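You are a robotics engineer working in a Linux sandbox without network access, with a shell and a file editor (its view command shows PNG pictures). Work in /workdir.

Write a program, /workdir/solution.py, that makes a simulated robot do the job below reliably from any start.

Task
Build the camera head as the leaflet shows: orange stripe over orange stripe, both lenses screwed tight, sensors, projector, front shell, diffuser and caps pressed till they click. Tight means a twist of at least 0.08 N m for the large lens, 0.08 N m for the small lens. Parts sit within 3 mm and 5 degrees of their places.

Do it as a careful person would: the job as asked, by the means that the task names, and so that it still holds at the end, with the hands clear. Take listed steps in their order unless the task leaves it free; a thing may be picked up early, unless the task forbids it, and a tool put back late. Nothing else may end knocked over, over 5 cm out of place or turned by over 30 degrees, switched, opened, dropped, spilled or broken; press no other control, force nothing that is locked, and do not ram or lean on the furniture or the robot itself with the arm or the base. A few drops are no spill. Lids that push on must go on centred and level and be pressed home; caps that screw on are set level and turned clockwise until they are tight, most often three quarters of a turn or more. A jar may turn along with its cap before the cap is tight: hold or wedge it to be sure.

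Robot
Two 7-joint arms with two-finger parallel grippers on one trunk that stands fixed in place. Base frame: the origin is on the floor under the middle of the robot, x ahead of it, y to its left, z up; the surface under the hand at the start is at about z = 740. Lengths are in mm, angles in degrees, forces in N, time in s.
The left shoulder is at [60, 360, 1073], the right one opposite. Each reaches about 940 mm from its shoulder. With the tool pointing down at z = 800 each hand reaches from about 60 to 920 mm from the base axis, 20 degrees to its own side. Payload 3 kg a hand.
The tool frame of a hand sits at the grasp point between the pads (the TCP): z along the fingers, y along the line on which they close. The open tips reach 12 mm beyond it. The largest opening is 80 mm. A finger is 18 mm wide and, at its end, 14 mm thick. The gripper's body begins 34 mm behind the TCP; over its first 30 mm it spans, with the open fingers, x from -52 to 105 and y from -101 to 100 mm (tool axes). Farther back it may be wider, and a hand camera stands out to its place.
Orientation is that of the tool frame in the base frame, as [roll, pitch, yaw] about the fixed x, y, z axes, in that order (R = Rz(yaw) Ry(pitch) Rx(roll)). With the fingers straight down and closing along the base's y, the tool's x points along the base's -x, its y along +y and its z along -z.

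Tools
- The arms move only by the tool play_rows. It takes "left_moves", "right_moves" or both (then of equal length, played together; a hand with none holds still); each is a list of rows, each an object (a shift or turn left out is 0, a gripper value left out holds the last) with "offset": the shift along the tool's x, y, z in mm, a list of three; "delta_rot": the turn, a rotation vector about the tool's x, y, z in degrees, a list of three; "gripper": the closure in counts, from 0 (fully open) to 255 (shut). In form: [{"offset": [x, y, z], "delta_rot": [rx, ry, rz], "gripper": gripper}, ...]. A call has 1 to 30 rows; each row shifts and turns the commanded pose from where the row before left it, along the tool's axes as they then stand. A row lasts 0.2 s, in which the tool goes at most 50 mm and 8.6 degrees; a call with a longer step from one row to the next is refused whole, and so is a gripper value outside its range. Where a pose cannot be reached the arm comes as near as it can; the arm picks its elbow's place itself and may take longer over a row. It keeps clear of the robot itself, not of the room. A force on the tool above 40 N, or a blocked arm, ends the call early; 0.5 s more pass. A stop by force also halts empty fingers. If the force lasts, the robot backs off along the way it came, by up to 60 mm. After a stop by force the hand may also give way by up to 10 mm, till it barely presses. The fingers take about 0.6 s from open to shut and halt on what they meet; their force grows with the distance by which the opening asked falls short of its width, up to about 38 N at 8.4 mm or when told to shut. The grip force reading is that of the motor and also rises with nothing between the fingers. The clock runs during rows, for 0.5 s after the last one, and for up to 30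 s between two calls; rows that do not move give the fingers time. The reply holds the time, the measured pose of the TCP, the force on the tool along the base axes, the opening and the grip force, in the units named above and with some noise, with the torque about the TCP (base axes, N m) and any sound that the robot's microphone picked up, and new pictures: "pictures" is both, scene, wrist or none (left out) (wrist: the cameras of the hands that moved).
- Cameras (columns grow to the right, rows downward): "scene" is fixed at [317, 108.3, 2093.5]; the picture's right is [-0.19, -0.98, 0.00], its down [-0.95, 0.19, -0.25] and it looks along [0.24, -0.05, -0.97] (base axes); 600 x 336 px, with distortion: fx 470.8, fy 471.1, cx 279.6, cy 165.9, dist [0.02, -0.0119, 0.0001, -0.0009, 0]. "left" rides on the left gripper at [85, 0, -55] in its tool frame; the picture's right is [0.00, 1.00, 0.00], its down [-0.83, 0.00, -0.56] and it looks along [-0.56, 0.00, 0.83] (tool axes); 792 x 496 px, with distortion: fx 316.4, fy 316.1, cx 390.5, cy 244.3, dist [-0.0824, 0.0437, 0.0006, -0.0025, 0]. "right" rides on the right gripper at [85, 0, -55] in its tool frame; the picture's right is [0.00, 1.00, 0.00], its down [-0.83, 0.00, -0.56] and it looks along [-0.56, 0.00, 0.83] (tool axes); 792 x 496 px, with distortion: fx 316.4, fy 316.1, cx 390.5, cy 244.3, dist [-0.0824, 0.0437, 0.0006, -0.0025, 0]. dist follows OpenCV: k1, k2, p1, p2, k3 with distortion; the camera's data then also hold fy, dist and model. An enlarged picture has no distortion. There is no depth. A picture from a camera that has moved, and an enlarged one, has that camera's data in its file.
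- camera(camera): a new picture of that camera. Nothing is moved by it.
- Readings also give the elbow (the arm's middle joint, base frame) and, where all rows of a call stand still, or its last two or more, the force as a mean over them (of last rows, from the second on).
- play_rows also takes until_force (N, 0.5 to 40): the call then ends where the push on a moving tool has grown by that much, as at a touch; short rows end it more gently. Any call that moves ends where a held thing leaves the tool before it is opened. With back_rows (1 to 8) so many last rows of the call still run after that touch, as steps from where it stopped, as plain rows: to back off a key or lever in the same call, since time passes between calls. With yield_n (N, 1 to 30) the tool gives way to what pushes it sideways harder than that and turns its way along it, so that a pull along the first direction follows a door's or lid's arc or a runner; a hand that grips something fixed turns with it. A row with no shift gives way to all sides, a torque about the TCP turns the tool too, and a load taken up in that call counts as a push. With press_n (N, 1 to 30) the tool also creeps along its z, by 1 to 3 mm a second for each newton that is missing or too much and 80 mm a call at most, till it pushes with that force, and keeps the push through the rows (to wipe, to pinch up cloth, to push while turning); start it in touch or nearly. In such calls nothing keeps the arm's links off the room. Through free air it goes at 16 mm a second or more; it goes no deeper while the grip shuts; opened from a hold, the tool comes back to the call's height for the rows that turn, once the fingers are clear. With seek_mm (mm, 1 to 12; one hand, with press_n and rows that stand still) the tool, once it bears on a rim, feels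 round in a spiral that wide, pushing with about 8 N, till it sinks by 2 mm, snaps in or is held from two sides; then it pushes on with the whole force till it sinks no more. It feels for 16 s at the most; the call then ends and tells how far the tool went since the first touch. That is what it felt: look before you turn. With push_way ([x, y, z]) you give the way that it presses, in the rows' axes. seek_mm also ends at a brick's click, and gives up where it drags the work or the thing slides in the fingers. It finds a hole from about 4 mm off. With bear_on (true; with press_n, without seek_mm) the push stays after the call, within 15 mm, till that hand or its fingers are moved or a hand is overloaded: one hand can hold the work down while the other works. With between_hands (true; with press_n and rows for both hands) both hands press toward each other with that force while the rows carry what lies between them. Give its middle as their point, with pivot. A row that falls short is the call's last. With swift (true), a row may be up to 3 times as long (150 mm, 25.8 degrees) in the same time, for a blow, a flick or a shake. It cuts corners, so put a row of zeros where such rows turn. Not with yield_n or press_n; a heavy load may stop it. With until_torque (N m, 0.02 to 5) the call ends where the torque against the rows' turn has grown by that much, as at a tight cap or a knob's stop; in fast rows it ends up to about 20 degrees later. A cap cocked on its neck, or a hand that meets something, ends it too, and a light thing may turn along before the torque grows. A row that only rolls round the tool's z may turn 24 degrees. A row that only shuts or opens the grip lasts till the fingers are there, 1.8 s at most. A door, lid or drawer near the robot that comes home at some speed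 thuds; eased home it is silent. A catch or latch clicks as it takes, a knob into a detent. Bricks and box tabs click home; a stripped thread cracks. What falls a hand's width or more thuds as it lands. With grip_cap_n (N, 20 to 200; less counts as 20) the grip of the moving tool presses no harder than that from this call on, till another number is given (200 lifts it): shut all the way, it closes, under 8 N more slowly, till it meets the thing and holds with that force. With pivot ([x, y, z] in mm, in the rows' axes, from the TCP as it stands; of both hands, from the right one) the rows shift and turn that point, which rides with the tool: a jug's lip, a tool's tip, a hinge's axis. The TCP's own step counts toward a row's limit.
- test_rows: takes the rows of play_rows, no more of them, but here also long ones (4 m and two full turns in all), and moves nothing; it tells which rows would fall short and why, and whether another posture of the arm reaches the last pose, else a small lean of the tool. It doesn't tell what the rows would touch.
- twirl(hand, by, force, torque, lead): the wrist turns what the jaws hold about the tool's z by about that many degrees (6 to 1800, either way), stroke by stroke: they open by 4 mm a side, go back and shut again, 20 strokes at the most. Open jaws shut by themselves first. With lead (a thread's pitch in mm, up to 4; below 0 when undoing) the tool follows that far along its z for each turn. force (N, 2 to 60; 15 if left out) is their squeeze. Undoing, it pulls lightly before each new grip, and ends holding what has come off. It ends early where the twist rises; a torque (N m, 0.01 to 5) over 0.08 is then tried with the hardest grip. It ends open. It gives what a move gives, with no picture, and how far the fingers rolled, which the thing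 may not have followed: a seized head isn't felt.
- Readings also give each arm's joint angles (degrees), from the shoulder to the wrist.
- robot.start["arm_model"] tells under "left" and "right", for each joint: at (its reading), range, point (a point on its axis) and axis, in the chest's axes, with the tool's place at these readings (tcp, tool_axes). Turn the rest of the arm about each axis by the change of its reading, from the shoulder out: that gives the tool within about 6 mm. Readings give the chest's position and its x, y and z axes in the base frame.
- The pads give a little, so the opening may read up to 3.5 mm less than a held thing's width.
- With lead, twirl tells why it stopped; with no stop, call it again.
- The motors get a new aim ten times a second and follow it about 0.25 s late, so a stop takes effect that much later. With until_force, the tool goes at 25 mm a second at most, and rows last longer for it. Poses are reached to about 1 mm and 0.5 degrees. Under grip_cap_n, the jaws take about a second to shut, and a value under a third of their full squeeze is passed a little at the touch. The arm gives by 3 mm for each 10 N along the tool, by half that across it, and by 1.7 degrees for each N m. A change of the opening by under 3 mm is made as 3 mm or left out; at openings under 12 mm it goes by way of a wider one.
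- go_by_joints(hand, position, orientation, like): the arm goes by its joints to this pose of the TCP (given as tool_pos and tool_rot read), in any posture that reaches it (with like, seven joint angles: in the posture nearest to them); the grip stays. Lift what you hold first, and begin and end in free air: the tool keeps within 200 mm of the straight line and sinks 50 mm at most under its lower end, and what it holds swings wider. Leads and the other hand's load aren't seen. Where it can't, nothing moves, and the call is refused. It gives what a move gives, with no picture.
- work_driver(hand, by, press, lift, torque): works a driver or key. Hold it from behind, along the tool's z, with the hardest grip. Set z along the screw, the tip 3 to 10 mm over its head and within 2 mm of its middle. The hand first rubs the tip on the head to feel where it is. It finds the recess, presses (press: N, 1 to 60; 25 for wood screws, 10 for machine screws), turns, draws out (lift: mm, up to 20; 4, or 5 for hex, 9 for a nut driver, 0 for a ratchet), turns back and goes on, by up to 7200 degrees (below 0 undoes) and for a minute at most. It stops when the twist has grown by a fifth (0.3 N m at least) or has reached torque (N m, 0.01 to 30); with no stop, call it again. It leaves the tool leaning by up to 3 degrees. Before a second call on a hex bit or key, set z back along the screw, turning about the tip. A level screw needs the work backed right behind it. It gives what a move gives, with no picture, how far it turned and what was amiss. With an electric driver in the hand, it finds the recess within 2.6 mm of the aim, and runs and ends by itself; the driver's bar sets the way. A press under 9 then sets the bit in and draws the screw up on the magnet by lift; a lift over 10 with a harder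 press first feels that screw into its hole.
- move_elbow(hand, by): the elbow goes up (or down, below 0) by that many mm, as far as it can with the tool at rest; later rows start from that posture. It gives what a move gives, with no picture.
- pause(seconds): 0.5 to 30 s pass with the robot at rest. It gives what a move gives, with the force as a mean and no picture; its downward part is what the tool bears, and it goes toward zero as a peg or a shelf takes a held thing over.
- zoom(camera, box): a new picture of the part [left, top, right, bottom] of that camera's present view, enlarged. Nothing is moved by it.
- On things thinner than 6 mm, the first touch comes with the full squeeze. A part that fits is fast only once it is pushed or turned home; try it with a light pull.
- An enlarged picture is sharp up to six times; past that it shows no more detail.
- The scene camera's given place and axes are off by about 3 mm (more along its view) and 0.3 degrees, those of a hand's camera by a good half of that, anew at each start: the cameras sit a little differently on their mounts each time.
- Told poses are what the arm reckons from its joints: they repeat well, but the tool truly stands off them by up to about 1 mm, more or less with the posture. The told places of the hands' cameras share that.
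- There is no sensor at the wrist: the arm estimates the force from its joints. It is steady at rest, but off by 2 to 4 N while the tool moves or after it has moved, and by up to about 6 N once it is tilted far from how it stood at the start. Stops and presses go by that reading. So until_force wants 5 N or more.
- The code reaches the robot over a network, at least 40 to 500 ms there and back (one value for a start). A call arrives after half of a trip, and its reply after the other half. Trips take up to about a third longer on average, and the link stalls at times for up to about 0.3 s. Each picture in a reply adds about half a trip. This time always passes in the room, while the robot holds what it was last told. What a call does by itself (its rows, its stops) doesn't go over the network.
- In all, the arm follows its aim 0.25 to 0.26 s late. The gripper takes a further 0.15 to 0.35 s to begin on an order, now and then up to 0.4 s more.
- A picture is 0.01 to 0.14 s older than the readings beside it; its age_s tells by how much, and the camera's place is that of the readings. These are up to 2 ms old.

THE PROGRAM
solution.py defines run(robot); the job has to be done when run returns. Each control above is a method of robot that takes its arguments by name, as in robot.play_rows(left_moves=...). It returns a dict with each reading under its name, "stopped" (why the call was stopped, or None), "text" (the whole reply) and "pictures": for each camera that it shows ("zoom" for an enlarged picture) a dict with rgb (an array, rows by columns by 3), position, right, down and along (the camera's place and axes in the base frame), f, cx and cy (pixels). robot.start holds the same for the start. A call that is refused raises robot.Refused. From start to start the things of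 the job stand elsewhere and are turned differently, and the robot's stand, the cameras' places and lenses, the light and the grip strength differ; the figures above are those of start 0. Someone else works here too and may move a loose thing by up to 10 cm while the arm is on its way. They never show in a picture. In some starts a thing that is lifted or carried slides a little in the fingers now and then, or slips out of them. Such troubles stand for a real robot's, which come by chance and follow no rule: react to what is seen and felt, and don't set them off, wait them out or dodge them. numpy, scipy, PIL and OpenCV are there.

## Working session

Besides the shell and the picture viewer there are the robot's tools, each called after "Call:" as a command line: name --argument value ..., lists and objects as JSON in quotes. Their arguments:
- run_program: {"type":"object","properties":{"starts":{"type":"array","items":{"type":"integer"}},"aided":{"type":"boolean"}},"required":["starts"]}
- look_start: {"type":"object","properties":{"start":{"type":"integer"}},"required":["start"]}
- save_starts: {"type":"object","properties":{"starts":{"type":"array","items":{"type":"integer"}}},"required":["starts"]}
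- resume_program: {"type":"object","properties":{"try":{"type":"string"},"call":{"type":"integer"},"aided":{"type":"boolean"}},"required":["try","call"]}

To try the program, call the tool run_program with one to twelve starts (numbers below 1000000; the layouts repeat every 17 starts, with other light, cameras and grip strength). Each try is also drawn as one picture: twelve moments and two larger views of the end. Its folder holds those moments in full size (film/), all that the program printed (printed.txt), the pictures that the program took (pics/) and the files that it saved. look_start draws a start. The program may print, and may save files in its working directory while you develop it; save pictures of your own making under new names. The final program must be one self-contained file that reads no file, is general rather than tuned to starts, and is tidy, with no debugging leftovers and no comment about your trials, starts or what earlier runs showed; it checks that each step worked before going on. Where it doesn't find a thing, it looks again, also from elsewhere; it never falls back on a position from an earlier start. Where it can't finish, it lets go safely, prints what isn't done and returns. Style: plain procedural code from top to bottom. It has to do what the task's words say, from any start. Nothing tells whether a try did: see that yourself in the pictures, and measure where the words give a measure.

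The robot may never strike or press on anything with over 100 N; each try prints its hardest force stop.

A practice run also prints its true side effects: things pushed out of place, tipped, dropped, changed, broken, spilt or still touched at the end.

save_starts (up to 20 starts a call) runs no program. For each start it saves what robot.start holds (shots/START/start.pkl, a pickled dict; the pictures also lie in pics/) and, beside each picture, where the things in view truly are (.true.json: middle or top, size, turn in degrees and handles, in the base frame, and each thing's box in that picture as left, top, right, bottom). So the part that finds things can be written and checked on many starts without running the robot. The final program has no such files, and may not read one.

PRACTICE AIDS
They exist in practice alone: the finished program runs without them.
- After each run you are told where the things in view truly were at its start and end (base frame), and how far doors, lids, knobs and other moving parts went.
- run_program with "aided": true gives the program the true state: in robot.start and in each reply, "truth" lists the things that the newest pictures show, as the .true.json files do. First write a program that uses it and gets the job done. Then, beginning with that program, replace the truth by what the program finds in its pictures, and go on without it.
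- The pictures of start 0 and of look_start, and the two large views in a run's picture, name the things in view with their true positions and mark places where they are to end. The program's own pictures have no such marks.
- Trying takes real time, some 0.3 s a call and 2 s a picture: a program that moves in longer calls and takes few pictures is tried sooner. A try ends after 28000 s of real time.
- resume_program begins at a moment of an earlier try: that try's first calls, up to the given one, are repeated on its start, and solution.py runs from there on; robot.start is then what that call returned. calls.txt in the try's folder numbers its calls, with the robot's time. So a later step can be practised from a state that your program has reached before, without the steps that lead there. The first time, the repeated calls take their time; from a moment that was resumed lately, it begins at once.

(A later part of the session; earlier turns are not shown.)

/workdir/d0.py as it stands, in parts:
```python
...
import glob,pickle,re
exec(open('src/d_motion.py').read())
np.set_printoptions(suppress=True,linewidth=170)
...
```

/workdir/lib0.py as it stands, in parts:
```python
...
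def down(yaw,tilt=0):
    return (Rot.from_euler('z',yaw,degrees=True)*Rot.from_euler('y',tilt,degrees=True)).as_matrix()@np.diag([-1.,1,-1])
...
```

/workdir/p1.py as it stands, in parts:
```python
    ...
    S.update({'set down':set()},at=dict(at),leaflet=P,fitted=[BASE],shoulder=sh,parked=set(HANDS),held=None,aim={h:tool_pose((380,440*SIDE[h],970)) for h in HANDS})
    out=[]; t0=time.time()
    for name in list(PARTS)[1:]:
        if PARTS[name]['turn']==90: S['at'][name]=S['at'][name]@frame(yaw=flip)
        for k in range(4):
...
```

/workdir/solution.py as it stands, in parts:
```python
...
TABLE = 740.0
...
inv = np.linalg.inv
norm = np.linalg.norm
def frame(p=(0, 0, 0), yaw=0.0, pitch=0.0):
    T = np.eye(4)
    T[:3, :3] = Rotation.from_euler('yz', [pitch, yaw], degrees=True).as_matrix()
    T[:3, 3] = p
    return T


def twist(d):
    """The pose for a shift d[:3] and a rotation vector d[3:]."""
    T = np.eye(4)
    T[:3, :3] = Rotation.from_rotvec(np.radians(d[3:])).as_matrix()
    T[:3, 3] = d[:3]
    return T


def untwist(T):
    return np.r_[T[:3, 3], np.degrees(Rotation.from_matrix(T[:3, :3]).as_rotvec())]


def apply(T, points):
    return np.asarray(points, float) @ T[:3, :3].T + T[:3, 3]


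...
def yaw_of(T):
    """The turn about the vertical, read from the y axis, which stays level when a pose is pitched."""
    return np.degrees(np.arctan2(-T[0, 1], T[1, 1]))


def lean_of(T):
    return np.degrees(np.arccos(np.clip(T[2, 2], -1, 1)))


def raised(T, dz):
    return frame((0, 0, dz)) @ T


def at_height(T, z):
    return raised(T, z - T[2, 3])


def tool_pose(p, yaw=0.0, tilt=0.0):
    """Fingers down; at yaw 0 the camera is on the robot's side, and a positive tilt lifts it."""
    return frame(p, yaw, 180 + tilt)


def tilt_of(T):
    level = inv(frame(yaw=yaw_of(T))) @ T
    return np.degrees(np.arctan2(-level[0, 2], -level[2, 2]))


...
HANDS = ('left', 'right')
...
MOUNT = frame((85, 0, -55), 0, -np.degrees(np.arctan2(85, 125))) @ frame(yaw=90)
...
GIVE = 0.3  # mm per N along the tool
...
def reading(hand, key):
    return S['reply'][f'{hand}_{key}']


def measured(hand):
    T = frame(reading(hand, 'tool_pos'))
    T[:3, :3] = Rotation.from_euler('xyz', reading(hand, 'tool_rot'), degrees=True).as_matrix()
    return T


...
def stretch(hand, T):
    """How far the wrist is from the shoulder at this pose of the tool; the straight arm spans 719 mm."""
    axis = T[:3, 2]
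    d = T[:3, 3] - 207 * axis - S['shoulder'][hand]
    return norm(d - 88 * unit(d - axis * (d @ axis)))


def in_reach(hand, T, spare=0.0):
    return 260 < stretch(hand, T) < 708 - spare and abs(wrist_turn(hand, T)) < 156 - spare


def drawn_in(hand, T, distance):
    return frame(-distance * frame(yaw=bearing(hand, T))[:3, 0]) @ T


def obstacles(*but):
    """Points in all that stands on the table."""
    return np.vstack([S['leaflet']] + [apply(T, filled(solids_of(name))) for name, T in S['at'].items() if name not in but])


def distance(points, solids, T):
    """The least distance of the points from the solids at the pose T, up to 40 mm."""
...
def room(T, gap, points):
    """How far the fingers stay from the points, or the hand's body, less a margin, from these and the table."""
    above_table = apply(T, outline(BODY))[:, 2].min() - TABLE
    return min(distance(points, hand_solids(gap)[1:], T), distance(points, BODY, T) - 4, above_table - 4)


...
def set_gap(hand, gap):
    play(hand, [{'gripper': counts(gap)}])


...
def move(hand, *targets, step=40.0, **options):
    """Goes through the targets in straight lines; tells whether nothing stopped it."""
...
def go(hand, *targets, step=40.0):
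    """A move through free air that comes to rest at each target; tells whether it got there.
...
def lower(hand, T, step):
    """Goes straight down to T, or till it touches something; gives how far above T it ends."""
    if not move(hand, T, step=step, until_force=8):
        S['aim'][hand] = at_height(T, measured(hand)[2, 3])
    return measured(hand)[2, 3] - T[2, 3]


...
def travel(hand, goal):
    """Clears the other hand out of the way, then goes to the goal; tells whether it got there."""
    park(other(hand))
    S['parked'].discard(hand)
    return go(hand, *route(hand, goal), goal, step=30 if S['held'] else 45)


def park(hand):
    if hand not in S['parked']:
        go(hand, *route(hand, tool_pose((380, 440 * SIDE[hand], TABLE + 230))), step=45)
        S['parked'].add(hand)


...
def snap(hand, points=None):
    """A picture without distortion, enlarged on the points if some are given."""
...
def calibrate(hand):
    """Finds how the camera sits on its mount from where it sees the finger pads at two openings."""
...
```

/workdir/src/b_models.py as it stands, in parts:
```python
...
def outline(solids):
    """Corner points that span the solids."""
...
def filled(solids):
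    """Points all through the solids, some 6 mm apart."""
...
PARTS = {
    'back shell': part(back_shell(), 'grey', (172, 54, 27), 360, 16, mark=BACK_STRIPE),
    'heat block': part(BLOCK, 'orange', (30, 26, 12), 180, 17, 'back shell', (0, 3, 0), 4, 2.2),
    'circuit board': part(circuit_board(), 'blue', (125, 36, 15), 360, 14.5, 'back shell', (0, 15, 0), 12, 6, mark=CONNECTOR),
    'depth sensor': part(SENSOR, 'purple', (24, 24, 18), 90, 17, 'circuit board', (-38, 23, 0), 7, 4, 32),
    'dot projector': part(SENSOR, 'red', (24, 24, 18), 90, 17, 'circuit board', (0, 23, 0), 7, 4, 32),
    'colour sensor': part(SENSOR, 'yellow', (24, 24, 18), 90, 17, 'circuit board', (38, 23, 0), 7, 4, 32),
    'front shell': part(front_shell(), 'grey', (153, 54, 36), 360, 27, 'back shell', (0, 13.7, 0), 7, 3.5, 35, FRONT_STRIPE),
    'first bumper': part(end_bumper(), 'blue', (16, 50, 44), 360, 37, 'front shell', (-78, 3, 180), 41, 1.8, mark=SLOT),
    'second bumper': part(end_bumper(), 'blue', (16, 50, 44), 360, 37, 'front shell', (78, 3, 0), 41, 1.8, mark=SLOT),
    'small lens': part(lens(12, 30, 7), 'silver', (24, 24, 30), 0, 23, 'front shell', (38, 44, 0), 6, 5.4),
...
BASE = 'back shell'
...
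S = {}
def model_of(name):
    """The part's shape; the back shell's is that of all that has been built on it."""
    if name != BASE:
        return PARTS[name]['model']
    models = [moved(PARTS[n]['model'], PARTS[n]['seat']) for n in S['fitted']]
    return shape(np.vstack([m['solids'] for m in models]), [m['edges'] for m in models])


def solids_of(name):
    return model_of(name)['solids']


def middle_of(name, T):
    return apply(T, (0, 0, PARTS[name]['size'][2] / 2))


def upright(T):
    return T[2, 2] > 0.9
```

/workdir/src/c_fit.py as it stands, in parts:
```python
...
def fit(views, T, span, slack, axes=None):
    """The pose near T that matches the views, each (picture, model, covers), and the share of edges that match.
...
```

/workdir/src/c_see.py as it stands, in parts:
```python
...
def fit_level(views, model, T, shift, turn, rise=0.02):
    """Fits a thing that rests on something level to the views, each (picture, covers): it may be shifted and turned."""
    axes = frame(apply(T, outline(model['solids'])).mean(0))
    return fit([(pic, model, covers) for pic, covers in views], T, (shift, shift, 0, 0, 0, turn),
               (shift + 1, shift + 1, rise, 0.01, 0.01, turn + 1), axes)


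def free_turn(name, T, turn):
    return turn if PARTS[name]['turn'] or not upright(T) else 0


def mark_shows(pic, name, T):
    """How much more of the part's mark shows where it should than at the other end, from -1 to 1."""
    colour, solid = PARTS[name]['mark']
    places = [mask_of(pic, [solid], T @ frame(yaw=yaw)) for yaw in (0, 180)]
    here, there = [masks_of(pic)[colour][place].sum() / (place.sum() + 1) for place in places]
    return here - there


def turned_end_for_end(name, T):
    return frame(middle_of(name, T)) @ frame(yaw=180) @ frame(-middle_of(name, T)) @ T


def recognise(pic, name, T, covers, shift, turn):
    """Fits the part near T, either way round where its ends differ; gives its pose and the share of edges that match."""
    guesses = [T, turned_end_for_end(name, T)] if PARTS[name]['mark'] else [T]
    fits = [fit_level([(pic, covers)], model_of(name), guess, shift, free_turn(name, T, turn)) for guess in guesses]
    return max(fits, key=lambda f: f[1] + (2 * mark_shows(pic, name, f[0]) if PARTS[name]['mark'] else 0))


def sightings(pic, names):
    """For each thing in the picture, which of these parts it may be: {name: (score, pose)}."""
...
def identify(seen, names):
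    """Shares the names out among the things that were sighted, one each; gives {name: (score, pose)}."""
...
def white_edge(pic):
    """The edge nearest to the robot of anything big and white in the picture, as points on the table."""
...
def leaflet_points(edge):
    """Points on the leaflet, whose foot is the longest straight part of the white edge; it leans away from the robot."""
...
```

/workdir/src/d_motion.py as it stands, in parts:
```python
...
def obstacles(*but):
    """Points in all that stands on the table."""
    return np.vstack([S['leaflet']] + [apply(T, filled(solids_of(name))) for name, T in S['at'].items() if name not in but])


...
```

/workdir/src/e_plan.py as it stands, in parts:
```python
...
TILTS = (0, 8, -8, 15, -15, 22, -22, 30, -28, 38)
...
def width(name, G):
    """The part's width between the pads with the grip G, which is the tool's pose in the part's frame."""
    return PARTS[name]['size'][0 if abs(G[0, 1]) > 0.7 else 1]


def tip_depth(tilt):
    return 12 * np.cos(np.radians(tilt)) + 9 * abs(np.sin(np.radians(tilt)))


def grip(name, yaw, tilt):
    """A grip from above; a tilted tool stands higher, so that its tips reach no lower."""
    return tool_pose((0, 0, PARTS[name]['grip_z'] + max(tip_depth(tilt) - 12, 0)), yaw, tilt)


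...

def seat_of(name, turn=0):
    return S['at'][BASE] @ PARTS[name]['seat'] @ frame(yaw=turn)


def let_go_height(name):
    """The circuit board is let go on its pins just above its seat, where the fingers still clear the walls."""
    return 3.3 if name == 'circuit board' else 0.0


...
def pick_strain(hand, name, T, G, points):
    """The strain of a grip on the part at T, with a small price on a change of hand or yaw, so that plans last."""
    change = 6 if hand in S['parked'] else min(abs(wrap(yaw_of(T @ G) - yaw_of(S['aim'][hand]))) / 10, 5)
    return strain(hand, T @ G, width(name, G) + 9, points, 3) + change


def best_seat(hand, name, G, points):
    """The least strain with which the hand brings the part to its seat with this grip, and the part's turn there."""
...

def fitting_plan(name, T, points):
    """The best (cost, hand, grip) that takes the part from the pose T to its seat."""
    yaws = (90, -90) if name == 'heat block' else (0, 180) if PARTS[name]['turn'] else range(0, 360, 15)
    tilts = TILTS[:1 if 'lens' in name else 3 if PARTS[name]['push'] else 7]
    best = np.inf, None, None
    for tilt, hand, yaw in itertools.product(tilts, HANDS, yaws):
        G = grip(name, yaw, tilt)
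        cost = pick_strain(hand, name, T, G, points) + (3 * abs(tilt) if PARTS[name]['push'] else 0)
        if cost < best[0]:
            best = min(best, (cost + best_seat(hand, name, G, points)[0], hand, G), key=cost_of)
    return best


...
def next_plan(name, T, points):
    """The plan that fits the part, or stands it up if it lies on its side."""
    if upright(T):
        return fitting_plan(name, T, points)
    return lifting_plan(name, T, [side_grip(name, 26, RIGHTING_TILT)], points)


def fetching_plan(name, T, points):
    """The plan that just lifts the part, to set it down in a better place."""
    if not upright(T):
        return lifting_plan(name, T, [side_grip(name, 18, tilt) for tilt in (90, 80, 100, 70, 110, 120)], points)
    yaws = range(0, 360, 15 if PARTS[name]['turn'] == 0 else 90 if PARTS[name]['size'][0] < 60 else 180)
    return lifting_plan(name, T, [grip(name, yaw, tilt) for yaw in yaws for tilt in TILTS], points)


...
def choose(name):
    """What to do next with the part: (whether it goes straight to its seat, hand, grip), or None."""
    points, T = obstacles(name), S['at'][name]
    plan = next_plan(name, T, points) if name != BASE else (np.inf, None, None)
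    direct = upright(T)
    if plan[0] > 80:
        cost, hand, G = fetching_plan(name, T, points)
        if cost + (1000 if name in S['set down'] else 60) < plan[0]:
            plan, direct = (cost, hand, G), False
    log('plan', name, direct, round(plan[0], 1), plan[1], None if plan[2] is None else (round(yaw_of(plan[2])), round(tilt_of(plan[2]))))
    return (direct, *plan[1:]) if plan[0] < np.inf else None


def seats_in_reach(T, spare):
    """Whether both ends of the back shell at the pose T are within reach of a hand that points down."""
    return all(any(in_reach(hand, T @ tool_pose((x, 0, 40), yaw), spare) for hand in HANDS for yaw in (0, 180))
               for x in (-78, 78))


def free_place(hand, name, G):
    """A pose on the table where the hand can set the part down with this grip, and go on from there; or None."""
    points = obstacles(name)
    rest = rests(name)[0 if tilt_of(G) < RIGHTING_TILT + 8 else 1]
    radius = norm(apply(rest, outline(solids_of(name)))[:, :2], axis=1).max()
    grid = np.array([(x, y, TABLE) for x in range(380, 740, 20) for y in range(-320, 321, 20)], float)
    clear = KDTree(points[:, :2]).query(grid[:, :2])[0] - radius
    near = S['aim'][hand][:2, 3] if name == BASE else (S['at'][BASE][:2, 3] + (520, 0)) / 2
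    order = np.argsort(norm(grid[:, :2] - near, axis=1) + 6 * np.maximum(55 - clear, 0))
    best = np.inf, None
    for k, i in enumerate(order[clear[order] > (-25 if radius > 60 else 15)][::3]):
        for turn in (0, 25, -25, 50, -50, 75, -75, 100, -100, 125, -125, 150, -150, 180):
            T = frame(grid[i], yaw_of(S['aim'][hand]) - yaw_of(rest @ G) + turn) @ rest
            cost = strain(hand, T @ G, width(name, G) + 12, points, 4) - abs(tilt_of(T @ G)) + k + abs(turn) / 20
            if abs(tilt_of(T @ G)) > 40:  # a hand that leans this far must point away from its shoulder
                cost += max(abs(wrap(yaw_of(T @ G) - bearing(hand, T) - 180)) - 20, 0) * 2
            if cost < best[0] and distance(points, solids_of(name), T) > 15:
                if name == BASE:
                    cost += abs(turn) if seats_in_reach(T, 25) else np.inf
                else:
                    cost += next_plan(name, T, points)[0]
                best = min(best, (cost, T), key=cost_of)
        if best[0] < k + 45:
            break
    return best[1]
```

```bash
cd /workdir && python3 - <<'E'
s=open('src/e_plan.py').read()
s=s.replace('''def fitting_plan(name, T, points):
    """The best (cost, hand, grip) that takes the part from the pose T to its seat."""
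    yaws = (90, -90) if name == 'heat block' else (0, 180) if PARTS[name]['turn'] else range(0, 360, 15)
    tilts = TILTS[:1 if 'lens' in name else 3 if PARTS[name]['push'] else 7]
    best = np.inf, None, None
    for tilt, hand, yaw in itertools.product(tilts, HANDS, yaws):
        G = grip(name, yaw, tilt)
        cost = pick_strain(hand, name, T, G, points) + (3 * abs(tilt) if PARTS[name]['push'] else 0)
''','''def fitting_grips(name):
    """The grips with which the part can go in: a lens needs an upright tool, a part that clicks nearly so."""
    yaws = (90, -90) if name == 'heat block' else (0, 180) if PARTS[name]['turn'] else range(0, 360, 15)
    tilts = TILTS[:1 if 'lens' in name else 3 if PARTS[name]['push'] else 7]
    return [grip(name, yaw, tilt) for tilt in tilts for yaw in yaws]


def seat_in_reach(name):
    points = obstacles(name)
    return any(best_seat(hand, name, G, points)[0] < np.inf for G in fitting_grips(name) for hand in HANDS)


def fitting_plan(name, T, points):
    """The best (cost, hand, grip) that takes the part from the pose T to its seat."""
    best = np.inf, None, None
    for G, hand in itertools.product(fitting_grips(name), HANDS):
        cost = pick_strain(hand, name, T, G, points) + (3 * abs(tilt_of(G)) if PARTS[name]['push'] else 0)
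''')
s=s.replace('''    plan = next_plan(name, T, points) if name != BASE else (np.inf, None, None)
    direct = upright(T)
''','''    plan, direct = next_plan(name, T, points), upright(T)
''')
s=s.replace('''def seats_in_reach(T, spare):
    """Whether both ends of the back shell at the pose T are within reach of a hand that points down."""
    return all(any(in_reach(hand, T @ tool_pose((x, 0, 40), yaw), spare) for hand in HANDS for yaw in (0, 180))
               for x in (-78, 78))
''','''def will_be_hemmed_in(name):
    """Whether the growing assembly will leave the hand no room to take this part when its turn comes."""
    before = list(PARTS)[:list(PARTS).index(name)]
    points = np.vstack([obstacles(name, *before)] + [apply(seat_of(n), filled(PARTS[n]['model']['solids'])) for n in before])
    return fetching_plan(name, S['at'][name], points)[0] == np.inf


def ends_in_reach(T):
    """Whether both ends of the back shell at the pose T are well within reach of a hand that points down."""
    return all(any(in_reach(hand, T @ tool_pose((x, 0, 40), yaw), 25) for hand in HANDS for yaw in (0, 180))
               for x in (-78, 78))
''').replace("if seats_in_reach(T, 25) else","if ends_in_reach(T) else")
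s=s.replace('''                else:
                    cost += next_plan(name, T, points)[0]
''','''                elif name == S['step'] or not upright(T):
                    cost += next_plan(name, T, points)[0]
''')
s=s.replace('''def seat_of(name, turn=0):
    return S['at'][BASE] @ PARTS[name]['seat'] @ frame(yaw=turn)


''','')
open('src/e_plan.py','w').write(s)
s=open('src/b_models.py').read()
s=s.replace('''def middle_of(''','''def seat_of(name, turn=0):
    return S['at'][BASE] @ PARTS[name]['seat'] @ frame(yaw=turn)


def middle_of(''')
s=s.replace("(-78, 3, 180), 41, 1.8, mark","(-78, 3, 180), 41, 36, mark").replace("(78, 3, 0), 41, 1.8, mark","(78, 3, 0), 41, 36, mark")
s=s.replace("7, 3.5, 35, FRONT","7, 3.5, 34, FRONT")
open('src/b_models.py','w').write(s)
s=open('src/c_see.py').read()
s=s.replace('''def recognise(pic, name, T, covers, shift, turn):
    """Fits the part near T, either way round where its ends differ; gives its pose and the share of edges that match."""
    guesses = [T, turned_end_for_end(name, T)] if PARTS[name]['mark'] else [T]
    fits = [fit_level([(pic, covers)], model_of(name), guess, shift, free_turn(name, T, turn)) for guess in guesses]
    return max(fits, key=lambda f: f[1] + (2 * mark_shows(pic, name, f[0]) if PARTS[name]['mark'] else 0))
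''','''def recognise(pic, name, T, covers, shift, turn, either_way=True):
    """Fits the part near T, either way round where its ends differ; gives its pose and the share of edges that match."""
    guesses = [T, T @ frame(yaw=180)] if either_way and PARTS[name]['mark'] else [T]
    fits = [fit_level([(pic, covers)], model_of(name), guess, shift, free_turn(name, T, turn)) for guess in guesses]
    return max(fits, key=lambda f: f[1] + (2 * mark_shows(pic, name, f[0]) if len(fits) > 1 else 0))
''')
i=s.index('def turned_end_for_end'); j=s.index('def recognise')
s=s[:i]+s[j:]
open('src/c_see.py','w').write(s)
E
cat > src/e_find.py <<'E'


# ---------------------------------------------------------------- looking for the parts, and measuring them

VIEWPOINTS = [(690, 200), (550, 330), (400, 200), (690, -200), (550, -330), (400, -200),
              (560, -60), (700, -420), (330, -400), (300, 60), (700, 420), (330, 400), (740, 30)]


def look_down(x, y):
    """A wide picture of the table from about 300 mm above this place."""
    hand = 'left' if y > 0 else 'right'
    T = tool_pose((x + 72, y, TABLE + 260), 0, 12)
    while stretch(hand, T) > 700:
        T = drawn_in(hand, T, 15)
    set_gap(hand, 0)
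    travel(hand, T)
    return snap(hand)


def find(names, first=(), least=0):
    """Looks from more and more places till these parts are found; from the least number also for the leaflet."""
    known = [name for name in S['at'] if name not in names and name not in S['lost']]
    seen, edge, found = [], [], {}
    for count, (x, y) in enumerate([*first, *VIEWPOINTS], 1):
        pic = look_down(x, y)
        if count <= least:
            edge += white_edge(pic)
            S['leaflet'] = leaflet_points(edge)
        for may_be in sightings(pic, names):
            name = max(may_be, key=lambda n: may_be[n][0])
            place = middle_of(name, may_be[name][1])[None]
            if all(distance(place, solids_of(n), S['at'][n]) > 6 for n in known):
                seen.append(may_be)
        found = identify(seen, names)
        if count >= least and all(name in found and found[name][0] > 0.72 - 0.03 * count for name in names):
            break
    for name, (score, T) in found.items():
        S['at'][name] = T
        S['lost'].discard(name)
        log('found', name, round(score, 2), T, count)
    return len(found) == len(names) and (BASE not in names or check_stripe())


def find_again(name):
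    """Looks for a part that is not where it was, first around that place."""
    near = [S['at'][name][:2, 3] + shift for shift in ((-70, 0), (-30, 130), (-30, -130))]
    return find([name], near)


def around(solids, T, margin):
    """Corner points of a box that holds the solids with a margin."""
    corners, margins = outline(solids), np.array([margin, margin, margin / 3])
    return apply(T, list(itertools.product(*zip(corners.min(0) - margins, corners.max(0) + margins))))


def covers(pic, but):
    """All that may hide the named part in the picture."""
    poses = {name: T for name, T in S['at'].items() if name != BASE and name not in S['lost']}
    if but != BASE:
        poses.update({name: seat_of(name) for name in S['fitted']})
    if S['held']:
        poses[S['held'][0]] = pic['tool'] @ S['held'][1]
    return [pic['fingers']] + [(PARTS[name]['model']['solids'], T) for name, T in poses.items() if name != but]


def inspect(hand, name, either_way=False):
    """Takes a close picture of a part and measures its place; gives the picture, or None if the part is not there."""
    pic = snap(hand, around(solids_of(name), S['at'][name], 12))
    T, matched = recognise(pic, name, S['at'][name], covers(pic, name), 8, 7, either_way)
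    log('inspect', name, round(matched, 2), T, untwist(inv(S['at'][name]) @ T)[[0, 1, 5]].round(1), keep=pic if matched < 0.65 else None)
    if matched < 0.55:
        S['lost'].add(name)
        return None
    S['at'][name] = T
    return pic


def open_views(hand, T, shifts):
    """Those of the tool's poses, shifted level from T away from its camera and sideways, that it can take."""
    points, axes = obstacles(), frame(yaw=yaw_of(T))[:3, :2]
    poses = [frame(axes @ shift) @ T for shift in shifts]
    return [P for P in poses if in_reach(hand, P) and room(P, reading(hand, 'finger_gap'), points) > 8]


def check_stripe():
    """Looks at the back shell's long sides till its stripe shows, which tells its ends apart."""
    for height, yaw, hand in itertools.product((110, 160), (90, -90), sorted(HANDS, key=lambda h: h in S['parked'])):
        T = S['at'][BASE] @ tool_pose((0, 0, height), yaw) @ frame((35, 0, 0))
        if in_reach(hand, T, 10) and room(T, 0, obstacles()) > 12:
            set_gap(hand, 0)
            pic = travel(hand, T) and inspect(hand, BASE, either_way=True)
            log('stripe', pic and round(mark_shows(pic, BASE, S['at'][BASE]), 3), keep=pic or None)
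            if pic and mark_shows(pic, BASE, S['at'][BASE]) > 0.015:
                S['lost'].discard(BASE)
                return True
    return False


def seen_in_hand(hand):
    """The held part's pose in the tool frame as the camera sees it, or None."""
    name, held = S['held']
    pic = snap(hand, around(solids_of(name), measured(hand) @ held, 8))
    T, matched = fit([(pic, model_of(name), [pic['fingers']])], pic['tool'] @ held,
                     (5, 0, 5, 0, 9, 0), (5, 0.3, 5, 0.3, 9, 0.3), pic['tool'])
    log('in hand', round(matched, 2), untwist(inv(pic['tool']) @ T @ inv(held))[[0, 2, 4]].round(2), keep=pic if matched < 0.65 else None)
    return inv(pic['tool']) @ T if matched > 0.55 else None
E
cat > src/f_task.py <<'E'


# ---------------------------------------------------------------- taking a part and setting it down


def holds(hand):
    """Whether the part is still between the fingers; one that is not counts as lost near the hand."""
    if S['held']:
        name, held = S['held']
        if abs(reading(hand, 'finger_gap') - width(name, inv(held))) < 5:
            return True
        log('DROPPED', name, reading(hand, 'finger_gap'), measured(hand))
        S['at'][name], S['held'] = frame((*measured(hand)[:2, 3], TABLE)), None
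        S['lost'].add(name)
        set_gap(hand, max(reading(hand, 'finger_gap') + 8, 20))
        go(hand, raised(measured(hand), 60))
    return False


def take(hand, name, G):
    """Measures the part from above and from between the fingers, then grips it; tells whether it holds it."""
    before = S['at'][name]
    T, points = before @ G, obstacles(name)
    gap = width(name, G) + max((9, 12, 16), key=lambda play: min(room(T, width(name, G) + play, points), 10) + play / 100)
    set_gap(hand, gap)
    level = tool_pose(T[:3, 3] + 75 * Z, yaw_of(T))
    look = [*open_views(hand, level, [(55, 0), (25, 0), (0, 0)]), raised(T, 75)][0]
    above = travel(hand, look) and inspect(hand, name, either_way=name != BASE)
    if not above:
        return False
    T = S['at'][name] @ G
    if norm(untwist(inv(before) @ S['at'][name])[3:]) > 20 or room(T, gap, points) < 1.5 or not in_reach(hand, T):
        return False
    there = travel(hand, raised(T, 58)) and (lower(hand, T, 5) < 1.5 or lower(hand, T, 2) < 1.5)
    if there:
        pic = snap(hand, around(solids_of(name), S['at'][name], 8))
        views = [(view, covers(view, name)) for view in (pic, above)]
        turn = free_turn(name, before, 2)
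        near, matched = fit_level(views[:1], model_of(name), S['at'][name], 3, turn)
        there = matched > 0.5
        both = fit_level(views, model_of(name), S['at'][name], 1, turn, 0.7)[0]
        log('at grip', round(matched, 2), (near - S['at'][name])[:2, 3].round(1), (both - S['at'][name])[:3, 3].round(2), keep=pic if matched < 0.65 else None)
    if not there:
        log('NOT THERE', name, measured(hand), T)
        S['lost'].add(name)
        go(hand, raised(S['aim'][hand], 70))
        return False
    T = both @ G
    go(hand, T)
    set_gap(hand, 0)
    # The pads centre the part and square it up; along them it stays where it was.
    d = untwist(inv(T) @ measured(hand))
    S['held'] = name, twist(np.array([-d[0], 0, -d[2], 0, -d[4], 0])) @ inv(G)
    S['taken at'] = S['at'].pop(name) if name != BASE else S['at'][name]
    log('gripped', reading(hand, 'finger_gap'), reading(hand, 'grip_force'))
    if not holds(hand):
        return False
    S['seen'] = seen_in_hand(hand)
    go(hand, raised(T, 25), step=10)
    return holds(hand)


def follow_slide(hand):
    """Looks whether the part has slid in the fingers and takes that up; tells whether its pose there is known."""
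    now = seen_in_hand(hand)
    if now is None:
        return False
    name, held = S['held']
    slide = now @ inv(held if S['seen'] is None else S['seen'])
    d = untwist(slide)
    if norm(d[:3]) > 0.8 or abs(d[4]) > 1.5:
        log('SLID', name, d.round(1))
        S['held'], S['seen'] = (name, slide @ held), now
    return True


def release(hand, play=7):
    """Takes the push off the part, opens the fingers and lifts them clear."""
    name, held = S['held']
    move(hand, at_height(S['aim'][hand], measured(hand)[2, 3]), step=3)
    set_gap(hand, width(name, inv(held)) + play)
    S['held'] = None
    go(hand, raised(S['aim'][hand], 25), raised(S['aim'][hand], 65), step=20)


def set_down(hand):
    """Sets the held part down on a free place, else where it came from."""
    name, held = S['held']
    T = free_place(hand, name, inv(held))
    log('set down', name, T)
    T = S['taken at'] if T is None else T
    for _ in range(3):
        if travel(hand, raised(T @ inv(S['held'][1]), 30)) or not holds(hand):
            break
    if holds(hand):
        follow_slide(hand)
        goal = raised(T @ inv(S['held'][1]), -0.7)
        go(hand, raised(goal, 12), step=10)
        lower(hand, goal, 2)
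    if holds(hand):
        release(hand, 12)
        S['at'][name] = T
        S['set down'].add(name)


def move_aside(name):
    """Lifts a part and sets it down in a better place; tells whether a hand could get at it."""
    for _ in range(4):
        if name in S['lost'] and not find_again(name):
            return False
        cost, hand, G = fetching_plan(name, S['at'][name], obstacles(name))
        log('aside', name, round(cost, 1))
        if cost == np.inf:
            return False
        if take(hand, name, G):
            set_down(hand)
            return True
    return False


# ---------------------------------------------------------------- putting a part in


def hover(name, turn):
    """The tool's pose with the held part over its seat, clear of all that is built."""
    return at_height(seat_of(name, turn), TABLE + solids_of(BASE)[:, 5].max() + 18) @ inv(S['held'][1])


def measure_seat(hand, name, turn):
    """Measures the part that takes this one up from two places, and ends over it; gives the seat's pose, or None."""
    if PARTS[name]['size'][0] > 100:  # a long part hides all that is under it
        looks = open_views(hand, raised(hover(name, turn), 25), [(0, 75), (0, -75), (0, 110), (0, -110)])[:2]
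    else:
        looks = open_views(hand, raised(hover(name, turn), 15), [(55, 0), (30, 0), (0, 50), (0, -50), (-40, 0)])[:1] + [None]
    pics = []
    for look in looks:
        if not travel(hand, hover(name, turn) if look is None else look):
            return None
        pic = inspect(hand, BASE) if not pics or look is not None else snap(hand, around(solids_of(name), seat_of(name), 28))
        if pic is None:
            return None
        pics.append(pic)
    if not pics:
        return None
    base = PARTS[name]['base']
    T, matched = fit_level([(pic, covers(pic, base)) for pic in pics], model_of(base), seat_of(base), 1.2,
                           free_turn(base, frame(), 0.6), 0.7)
    log('seat', round(matched, 2), untwist(inv(seat_of(base)) @ T)[[0, 1, 2, 5]].round(2), keep=pics[-1] if matched < 0.65 else None)
    if matched < 0.5 or looks[-1] is not None and not travel(hand, hover(name, turn)):
        return None
    return T @ inv(PARTS[base]['seat']) @ PARTS[name]['seat'] @ frame(yaw=turn)


def enter(hand, name, seat, shifts):
    """Lowers the held part into its seat, with these shifts in turn while it meets the rim; tells whether it is in."""
    p = PARTS[name]
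    for shift in shifts:
        goal = frame(frame(yaw=yaw_of(S['aim'][hand]))[:3, :2] @ shift) @ seat @ inv(S['held'][1])
        if 'bumper' in name:  # comes in from outside till it touches the shell's end, which lines it up with the rail
            outside = frame(2.2 * seat[:3, 0]) @ goal
            goal = frame(-0.8 * seat[:3, 0]) @ goal
            go(hand, raised(outside, 52), step=10)
            lower(hand, raised(outside, 43.5), 2)
            move(hand, at_height(goal, S['aim'][hand][2, 3]), step=1)
        else:
            go(hand, raised(goal, p['rim'] + 4), step=12)
        error = (measured(hand) - goal)[:2, 3]
        bottom = let_go_height(name) or -3.5
        height = lower(hand, raised(goal, bottom), 2.0 if 'bumper' in name else 1.2) + bottom
        log('touch', shift, round(height, 2), error.round(2), (measured(hand) - goal)[:2, 3].round(2), np.array(reading(hand, 'force')), S['clicked'])
        if not holds(hand):
            return False
        if height < p['entered']:
            return True
        move(hand, raised(S['aim'][hand], 4 if 'bumper' in name else 2))
    return False


def press(hand, most):
    """Pushes straight down, step by step, till a click is heard or the push is at its most."""
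    for _ in range(25):
        force = (measured(hand) - S['aim'][hand])[2, 3] / GIVE
        log('press', round(force, 1), reading(hand, 'force')[2], round(measured(hand)[2, 3], 2), S['clicked'], quiet=not (S['clicked'] or force > most - 2))
        spare = min(most - force, 37 - reading(hand, 'force')[2])
        if S['clicked'] or spare < 2:
            return
        if not move(hand, raised(S['aim'][hand], -GIVE * min(spare, 9)), step=1.2):
            return


def screw(hand):
    """Turns the lens clockwise till the twist rises; tells whether it did."""
    tight = False
    for _ in range(5):
        S['reply'] = S['robot'].twirl(hand=hand, by=720, force=25, torque=0.12, lead=1.0)
        log('twirl', measured(hand), [l for l in S['reply']['text'].split('\n') if not l.startswith(('left', 'right', 'clock', 'chest'))])
        tight = 'twist' in (S['reply']['stopped'] or '')
        if S['reply']['stopped']:
            break
    S['aim'][hand] = measured(hand)
    return tight


def height_over_seat(hand, name):
    """How far the part stands above its seat as the camera sees it, or None if it does not show there."""
    pic = snap(hand, np.vstack([around(solids_of(BASE), S['at'][BASE], 8), around(solids_of(name), seat_of(name), 8)]))
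    hiding = covers(pic, BASE) + [(solids_of(name), seat_of(name))]
    T, matched = fit_level([(pic, hiding)], model_of(BASE), S['at'][BASE], 5, 5)
    if matched > 0.5:
        S['at'][BASE] = T
    seat = seat_of(name)
    T, found = fit([(pic, model_of(name), covers(pic, name))], seat, (0, 0, 7, 0, 0, 0), (0.05, 0.05, 5, 0.1, 0.1, 0.1))
    log('seated', name, round(matched, 2), round(found, 2), untwist(inv(seat) @ T)[:3].round(2), S['at'][BASE], keep=pic if min(found, matched) < 0.65 else None)
    return (T - seat)[2, 3] if found > 0.45 else None


def put_in(hand, name):
    """Brings the held part to its seat and makes it fast; tells whether it has been left there."""
    p = PARTS[name]
    # A sensor's slot is hidden, and fits its connector one way in two: what meets the rim at first is turned.
    shifts = SHIFTS[:1] if p['turn'] == 90 and name not in S['turned'] else SHIFTS
    cost, turn = best_seat(hand, name, inv(S['held'][1]), obstacles())
    seat = measure_seat(hand, name, turn) if cost < np.inf else None
    if not holds(hand) or seat is None or not follow_slide(hand):
        return False
    S['clicked'] = False
    if not enter(hand, name, seat, shifts):
        if S['held']:
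            go(hand, hover(name, turn), step=12)
        if S['held'] and p['turn'] == 90:
            S['held'] = name, S['held'][1] @ frame(yaw=90)
            S['seen'] = None if S['seen'] is None else S['seen'] @ frame(yaw=90)
            S['turned'].add(name)
        return False
    if 'lens' in name:
        screw(hand)
    elif p['push'] or 'bumper' in name:
        press(hand, p['push'] or 14)
    log('home', name, round((measured(hand) @ S['held'][1] - seat)[2, 3], 2), S['clicked'])
    release(hand)
    height_over_seat(hand, name)
    return True


SHIFTS = [(0, 0), (1, 0), (-1, 0), (0, 1), (0, -1)]


def build_in(name):
    """Takes one step after another till the part is in its seat; tells whether it is."""
    for _ in range(14):
        if not all(find_again(lost) for lost in (BASE, name) if lost in S['lost']):
            return False
        if not seat_in_reach(name):
            if not move_aside(BASE):
                return False
            continue
        step = choose(name)
        if step is None:
            beside = [n for n in S['at'] if n not in (name, BASE) and norm((S['at'][n] - S['at'][name])[:2, 3]) < 160]
            if not any(move_aside(n) for n in sorted(beside, key=lambda n: norm((S['at'][n] - S['at'][name])[:2, 3]))):
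                return False
            continue
        direct, hand, G = step
        if take(hand, name, G):
            if direct and put_in(hand, name):
                return True
            if holds(hand):
                set_down(hand)
    return False


def run(robot):
    S.update({'robot': robot, 'reply': robot.start, 'at': {}, 'fitted': [BASE], 'held': None, 'clicked': False,
              'lost': set(), 'parked': set(), 'set down': set(), 'turned': set(), 'leaflet': np.zeros((0, 3))})
    S['aim'] = {hand: measured(hand) for hand in HANDS}
    S['mount'] = {hand: MOUNT for hand in HANDS}
    S['shoulder'] = {hand: np.add(robot.start['chest position'], robot.start['arm_model'][hand]['point'][0]) for hand in HANDS}
    for hand in HANDS:
        park(hand)
        calibrate(hand)
    if find(list(PARTS), least=6):
        for name in list(PARTS)[1:]:
            S['step'] = name
            log('=====', name)
            for later in [n for n in S['at'] if n not in (BASE, name)]:
                if will_be_hemmed_in(later):
                    move_aside(later)
            if not build_in(name):
                break
            S['fitted'].append(name)
    for hand in HANDS:
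        park(hand)
    print('not done:', [name for name in PARTS if name not in S['fitted']])
E
cat > src/z_log.py <<'E'


def log(*items, quiet=False, keep=None):
    if quiet:
        return
    out = []
    for v in items:
        if isinstance(v, np.ndarray) and v.shape == (4, 4):
            v = f'({v[0, 3]:.1f} {v[1, 3]:.1f} {v[2, 3]:.1f} y{yaw_of(v):.1f}' + (f' lean{lean_of(v):.0f})' if 3 < lean_of(v) < 170 else ')')
        elif isinstance(v, np.ndarray):
            v = '[' + ' '.join(f'{x:g}' for x in v.ravel() + 0.0) + ']'
        out.append(str(v))
    if keep is not None:
        import pickle
        S['kept'] = S.get('kept', 0) + 1
        out.append(f"#{S['kept']}")
        pickle.dump(({k: v for k, v in keep.items() if k not in ('tone', 'masks')}, {k: v for k, v in S.items() if k in ('at', 'fitted', 'held', 'lost')}), open(f"kept{S['kept']}.pkl", 'wb'))
    if items[0] in ('=====',):
        import pickle
        pickle.dump({k: v for k, v in S.items() if k not in ('robot', 'reply')}, open(f"state_{int(S['reply']['clock'])}.pkl", 'wb'))
    with open('log.txt', 'a') as f:
        f.write(f"{S['reply']['clock']:.0f} " + ' '.join(out) + '\n')
E
cat > build.sh <<'E'
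cd /workdir; cat src/a_*.py src/b_*.py src/c_fit.py src/c_see.py src/d_*.py src/e_find.py src/e_plan.py src/f_*.py src/z_log.py > solution.py; python3 -m py_compile solution.py && python3 -m pyflakes solution.py 2>/dev/null | head
E
sh build.sh; sed -i "s/if PARTS\[name\]\['turn'\]==90: S/S['step']=name\n        if PARTS[name]['turn']==90: S/; s/out=\[\]; t0=time.time()/t0=time.time(); out=['HEM '+n for n in list(PARTS)[2:] if not flip and will_be_hemmed_in(n)]/" p1.py; python3 p1.py 10 1; grep -n "def \|^[A-Z]" solution.py | awk -F'[ (]' '{print $2}' | sort | uniq -d
```

```text
1 0 3s depth sensor:fetch l t0 r4>460,0 | second bumper:fetch l t-0 r29>560,-80
1 90 0s depth sensor:l t-0 r4 s522
10 0 2s HEM small lens | circuit board:r t-0 r5 s652 | dot projector:fetch l t-0 r36>560,40 | small lens:NONE | large cap:l t-0 r5 s574
10 90 0s depth sensor:l t-0 r5 s579
=
```

```bash
cd /workdir && python3 - <<'E'
s=open('src/d_motion.py').read()
s=s.replace('''    return np.vstack([S['leaflet']] + [apply(T, filled(solids_of(name))) for name, T in S['at'].items() if name not in but])
''','''    but += S['held'][:1] if S['held'] else ()
    return np.vstack([S['leaflet']] + [apply(T, filled(solids_of(name))) for name, T in S['at'].items() if name not in but])
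''')
open('src/d_motion.py','w').write(s)
s=open('src/e_plan.py').read()
s=s.replace('''    return tool_pose((0, 0, PARTS[name]['grip_z'] + max(tip_depth(tilt) - 12, 0)), yaw, tilt)
''','''    z = max(PARTS[name]['grip_z'], solids_of(name)[:, 5].max() - 28)
    return tool_pose((0, 0, z + max(tip_depth(tilt) - 12, 0)), yaw, tilt)
''')
open('src/e_plan.py','w').write(s)
E
sh build.sh
```

```text
(no output)
```

Call:
run_program --starts '[102,105,112]'

```text
start 102: the program ran to its end; ended at 739 s after 526 calls; force stops 2, the hardest at 40 N; side effects: none; picture: runs/016_start102/film.png
truly, at the start (base frame, mm): camera back shell middle [718.0, 29.0, 753.0], turned -6.0 degrees; copper heat block middle [474.0, -1.0, 746.0], turned 94.0 degrees; circuit board middle [750.0, 194.0, 747.0], turned 8.0 degrees; end bumper middle [541.0, -40.0, 762.0], turned 106.0 degrees; end bumper middle [564.0, 168.0, 762.0], turned -131.0 degrees; depth sensor middle [720.0, 133.0, 749.0], turned -90.0 degrees; dot projector middle [791.0, 266.0, 749.0], turned 62.0 degrees; colour sensor middle [661.0, 256.0, 749.0], turned 67.0 degrees; camera front shell middle [584.0, -250.0, 758.0], turned -91.0 degrees; large lens middle [632.0, -63.0, 758.0], turned -105.0 degrees; large lens cap middle [795.0, -126.0, 746.0], turned -75.0 degrees; small lens middle [734.0, -181.0, 752.0], turned 104.0 degrees; small lens cap middle [791.0, -242.0, 746.0], turned 155.0 degrees; projector diffuser middle [731.0, -232.0, 747.0], turned -118.0 degrees
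truly, at the end (base frame, mm): camera back shell middle [718.0, 29.0, 753.0], turned -6.0 degrees; copper heat block middle [718.0, 29.0, 750.0], turned -6.0 degrees; circuit board middle [719.0, 29.0, 763.0], turned -6.0 degrees; end bumper middle [541.0, -40.0, 762.0], turned 106.0 degrees; end bumper middle [541.0, 60.0, 762.0], turned 174.0 degrees; depth sensor middle [681.0, 33.0, 774.0], turned -6.0 degrees; dot projector middle [719.0, 29.0, 774.0], turned 174.0 degrees; colour sensor middle [757.0, 25.0, 774.0], turned 174.0 degrees; camera front shell middle [718.0, 29.0, 773.0], turned -6.0 degrees; large lens middle [632.0, -63.0, 758.0], turned -105.0 degrees; large lens cap middle [795.0, -126.0, 746.0], turned -75.0 degrees; small lens middle [734.0, -181.0, 752.0], turned 104.0 degrees; small lens cap middle [791.0, -242.0, 746.0], turned 155.0 degrees; projector diffuser middle [731.0, -232.0, 747.0], turned -118.0 degrees
not done: ['first bumper', 'second bumper', 'small lens', 'large lens', 'diffuser', 'large cap', 'small cap']

start 105: the program ran to its end; ended at 844 s after 446 calls; force stops 0; side effects: none; picture: runs/016_start105/film.png
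truly, at the start (base frame, mm): camera back shell middle [541.0, -86.0, 753.0], turned -12.0 degrees; copper heat block middle [734.0, -70.0, 746.0], turned 154.0 degrees; circuit board middle [561.0, 58.0, 747.0], turned 130.0 degrees; end bumper middle [505.0, -221.0, 762.0], turned 72.0 degrees; end bumper middle [528.0, 181.0, 762.0], turned 59.0 degrees; depth sensor middle [685.0, -8.0, 749.0], turned -178.0 degrees; dot projector middle [698.0, 161.0, 749.0], turned -119.0 degrees; colour sensor middle [754.0, 239.0, 749.0], turned -20.0 degrees; camera front shell middle [505.0, -356.0, 758.0], turned -63.0 degrees; large lens middle [582.0, -211.0, 758.0], turned -102.0 degrees; large lens cap middle [744.0, -220.0, 746.0], turned -57.0 degrees; small lens middle [683.0, -297.0, 755.0], turned -107.0 degrees; small lens cap middle [812.0, -336.0, 746.0], turned 171.0 degrees; projector diffuser middle [743.0, -277.0, 747.0], turned 78.0 degrees
truly, at the end (base frame, mm): camera back shell middle [542.0, -87.0, 753.0], turned -11.0 degrees; copper heat block middle [542.0, -87.0, 750.0], turned 169.0 degrees; circuit board middle [542.0, -87.0, 763.0], turned -11.0 degrees; end bumper middle [619.0, -102.0, 765.0], turned -11.0 degrees; end bumper middle [465.0, -71.0, 765.0], turned 169.0 degrees; depth sensor middle [505.0, -79.0, 773.0], turned 169.0 degrees; dot projector middle [542.0, -87.0, 773.0], turned -11.0 degrees; colour sensor middle [580.0, -94.0, 773.0], turned -11.0 degrees; camera front shell middle [542.0, -87.0, 773.0], turned -11.0 degrees; large lens middle [504.0, -79.0, 803.0], turned -172.0 degrees; large lens cap middle [504.0, -79.0, 821.0], turned -128.0 degrees; small lens middle [579.0, -94.0, 800.0], turned -100.0 degrees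; small lens cap middle [579.0, -94.0, 815.0], turned 160.0 degrees; projector diffuser middle [542.0, -87.0, 795.0], turned -174.0 degrees
not done: []

start 112: the program ran to its end; ended at 676 s after 441 calls; force stops 0; side effects: none; picture: runs/016_start112/film.png
truly, at the start (base frame, mm): camera back shell middle [662.0, 60.0, 753.0], turned -96.0 degrees; copper heat block middle [660.0, 473.0, 746.0], turned 109.0 degrees; circuit board middle [477.0, 219.0, 747.0], turned -29.0 degrees; end bumper middle [577.0, 142.0, 762.0], turned 32.0 degrees; end bumper middle [426.0, 124.0, 762.0], turned -128.0 degrees; depth sensor middle [738.0, 113.0, 749.0], turned -164.0 degrees; dot projector middle [757.0, 224.0, 749.0], turned 56.0 degrees; colour sensor middle [752.0, 368.0, 749.0], turned -69.0 degrees; camera front shell middle [502.0, -103.0, 758.0], turned -58.0 degrees; large lens middle [598.0, -115.0, 758.0], turned -83.0 degrees; large lens cap middle [750.0, 14.0, 746.0], turned -53.0 degrees; small lens middle [625.0, -63.0, 752.0], turned 7.0 degrees; small lens cap middle [773.0, -205.0, 746.0], turned -53.0 degrees; projector diffuser middle [596.0, -240.0, 747.0], turned 164.0 degrees; leaflet middle [927.0, -36.0, 873.0], turned -87.0 degrees
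truly, at the end (base frame, mm): camera back shell middle [662.0, 60.0, 753.0], turned -96.0 degrees; copper heat block middle [662.0, 60.0, 750.0], turned 84.0 degrees; circuit board middle [663.0, 60.0, 763.0], turned -96.0 degrees; end bumper middle [577.0, 142.0, 762.0], turned 32.0 degrees; end bumper middle [426.0, 124.0, 762.0], turned -128.0 degrees; depth sensor middle [667.0, 98.0, 773.0], turned 84.0 degrees; dot projector middle [709.0, 204.0, 752.0], turned 144.0 degrees; colour sensor middle [752.0, 368.0, 749.0], turned -69.0 degrees; camera front shell middle [502.0, -103.0, 758.0], turned -58.0 degrees; large lens middle [582.0, -203.0, 755.0], turned -7.0 degrees; large lens cap middle [750.0, 14.0, 746.0], turned -53.0 degrees; small lens middle [559.0, 41.0, 752.0], turned 118.0 degrees; small lens cap middle [773.0, -205.0, 746.0], turned -53.0 degrees; projector diffuser middle [596.0, -240.0, 747.0], turned 164.0 degrees
not done: ['dot projector', 'colour sensor', 'front shell', 'first bumper', 'second bumper', 'small lens', 'large lens', 'diffuser', 'large cap', 'small cap']
```

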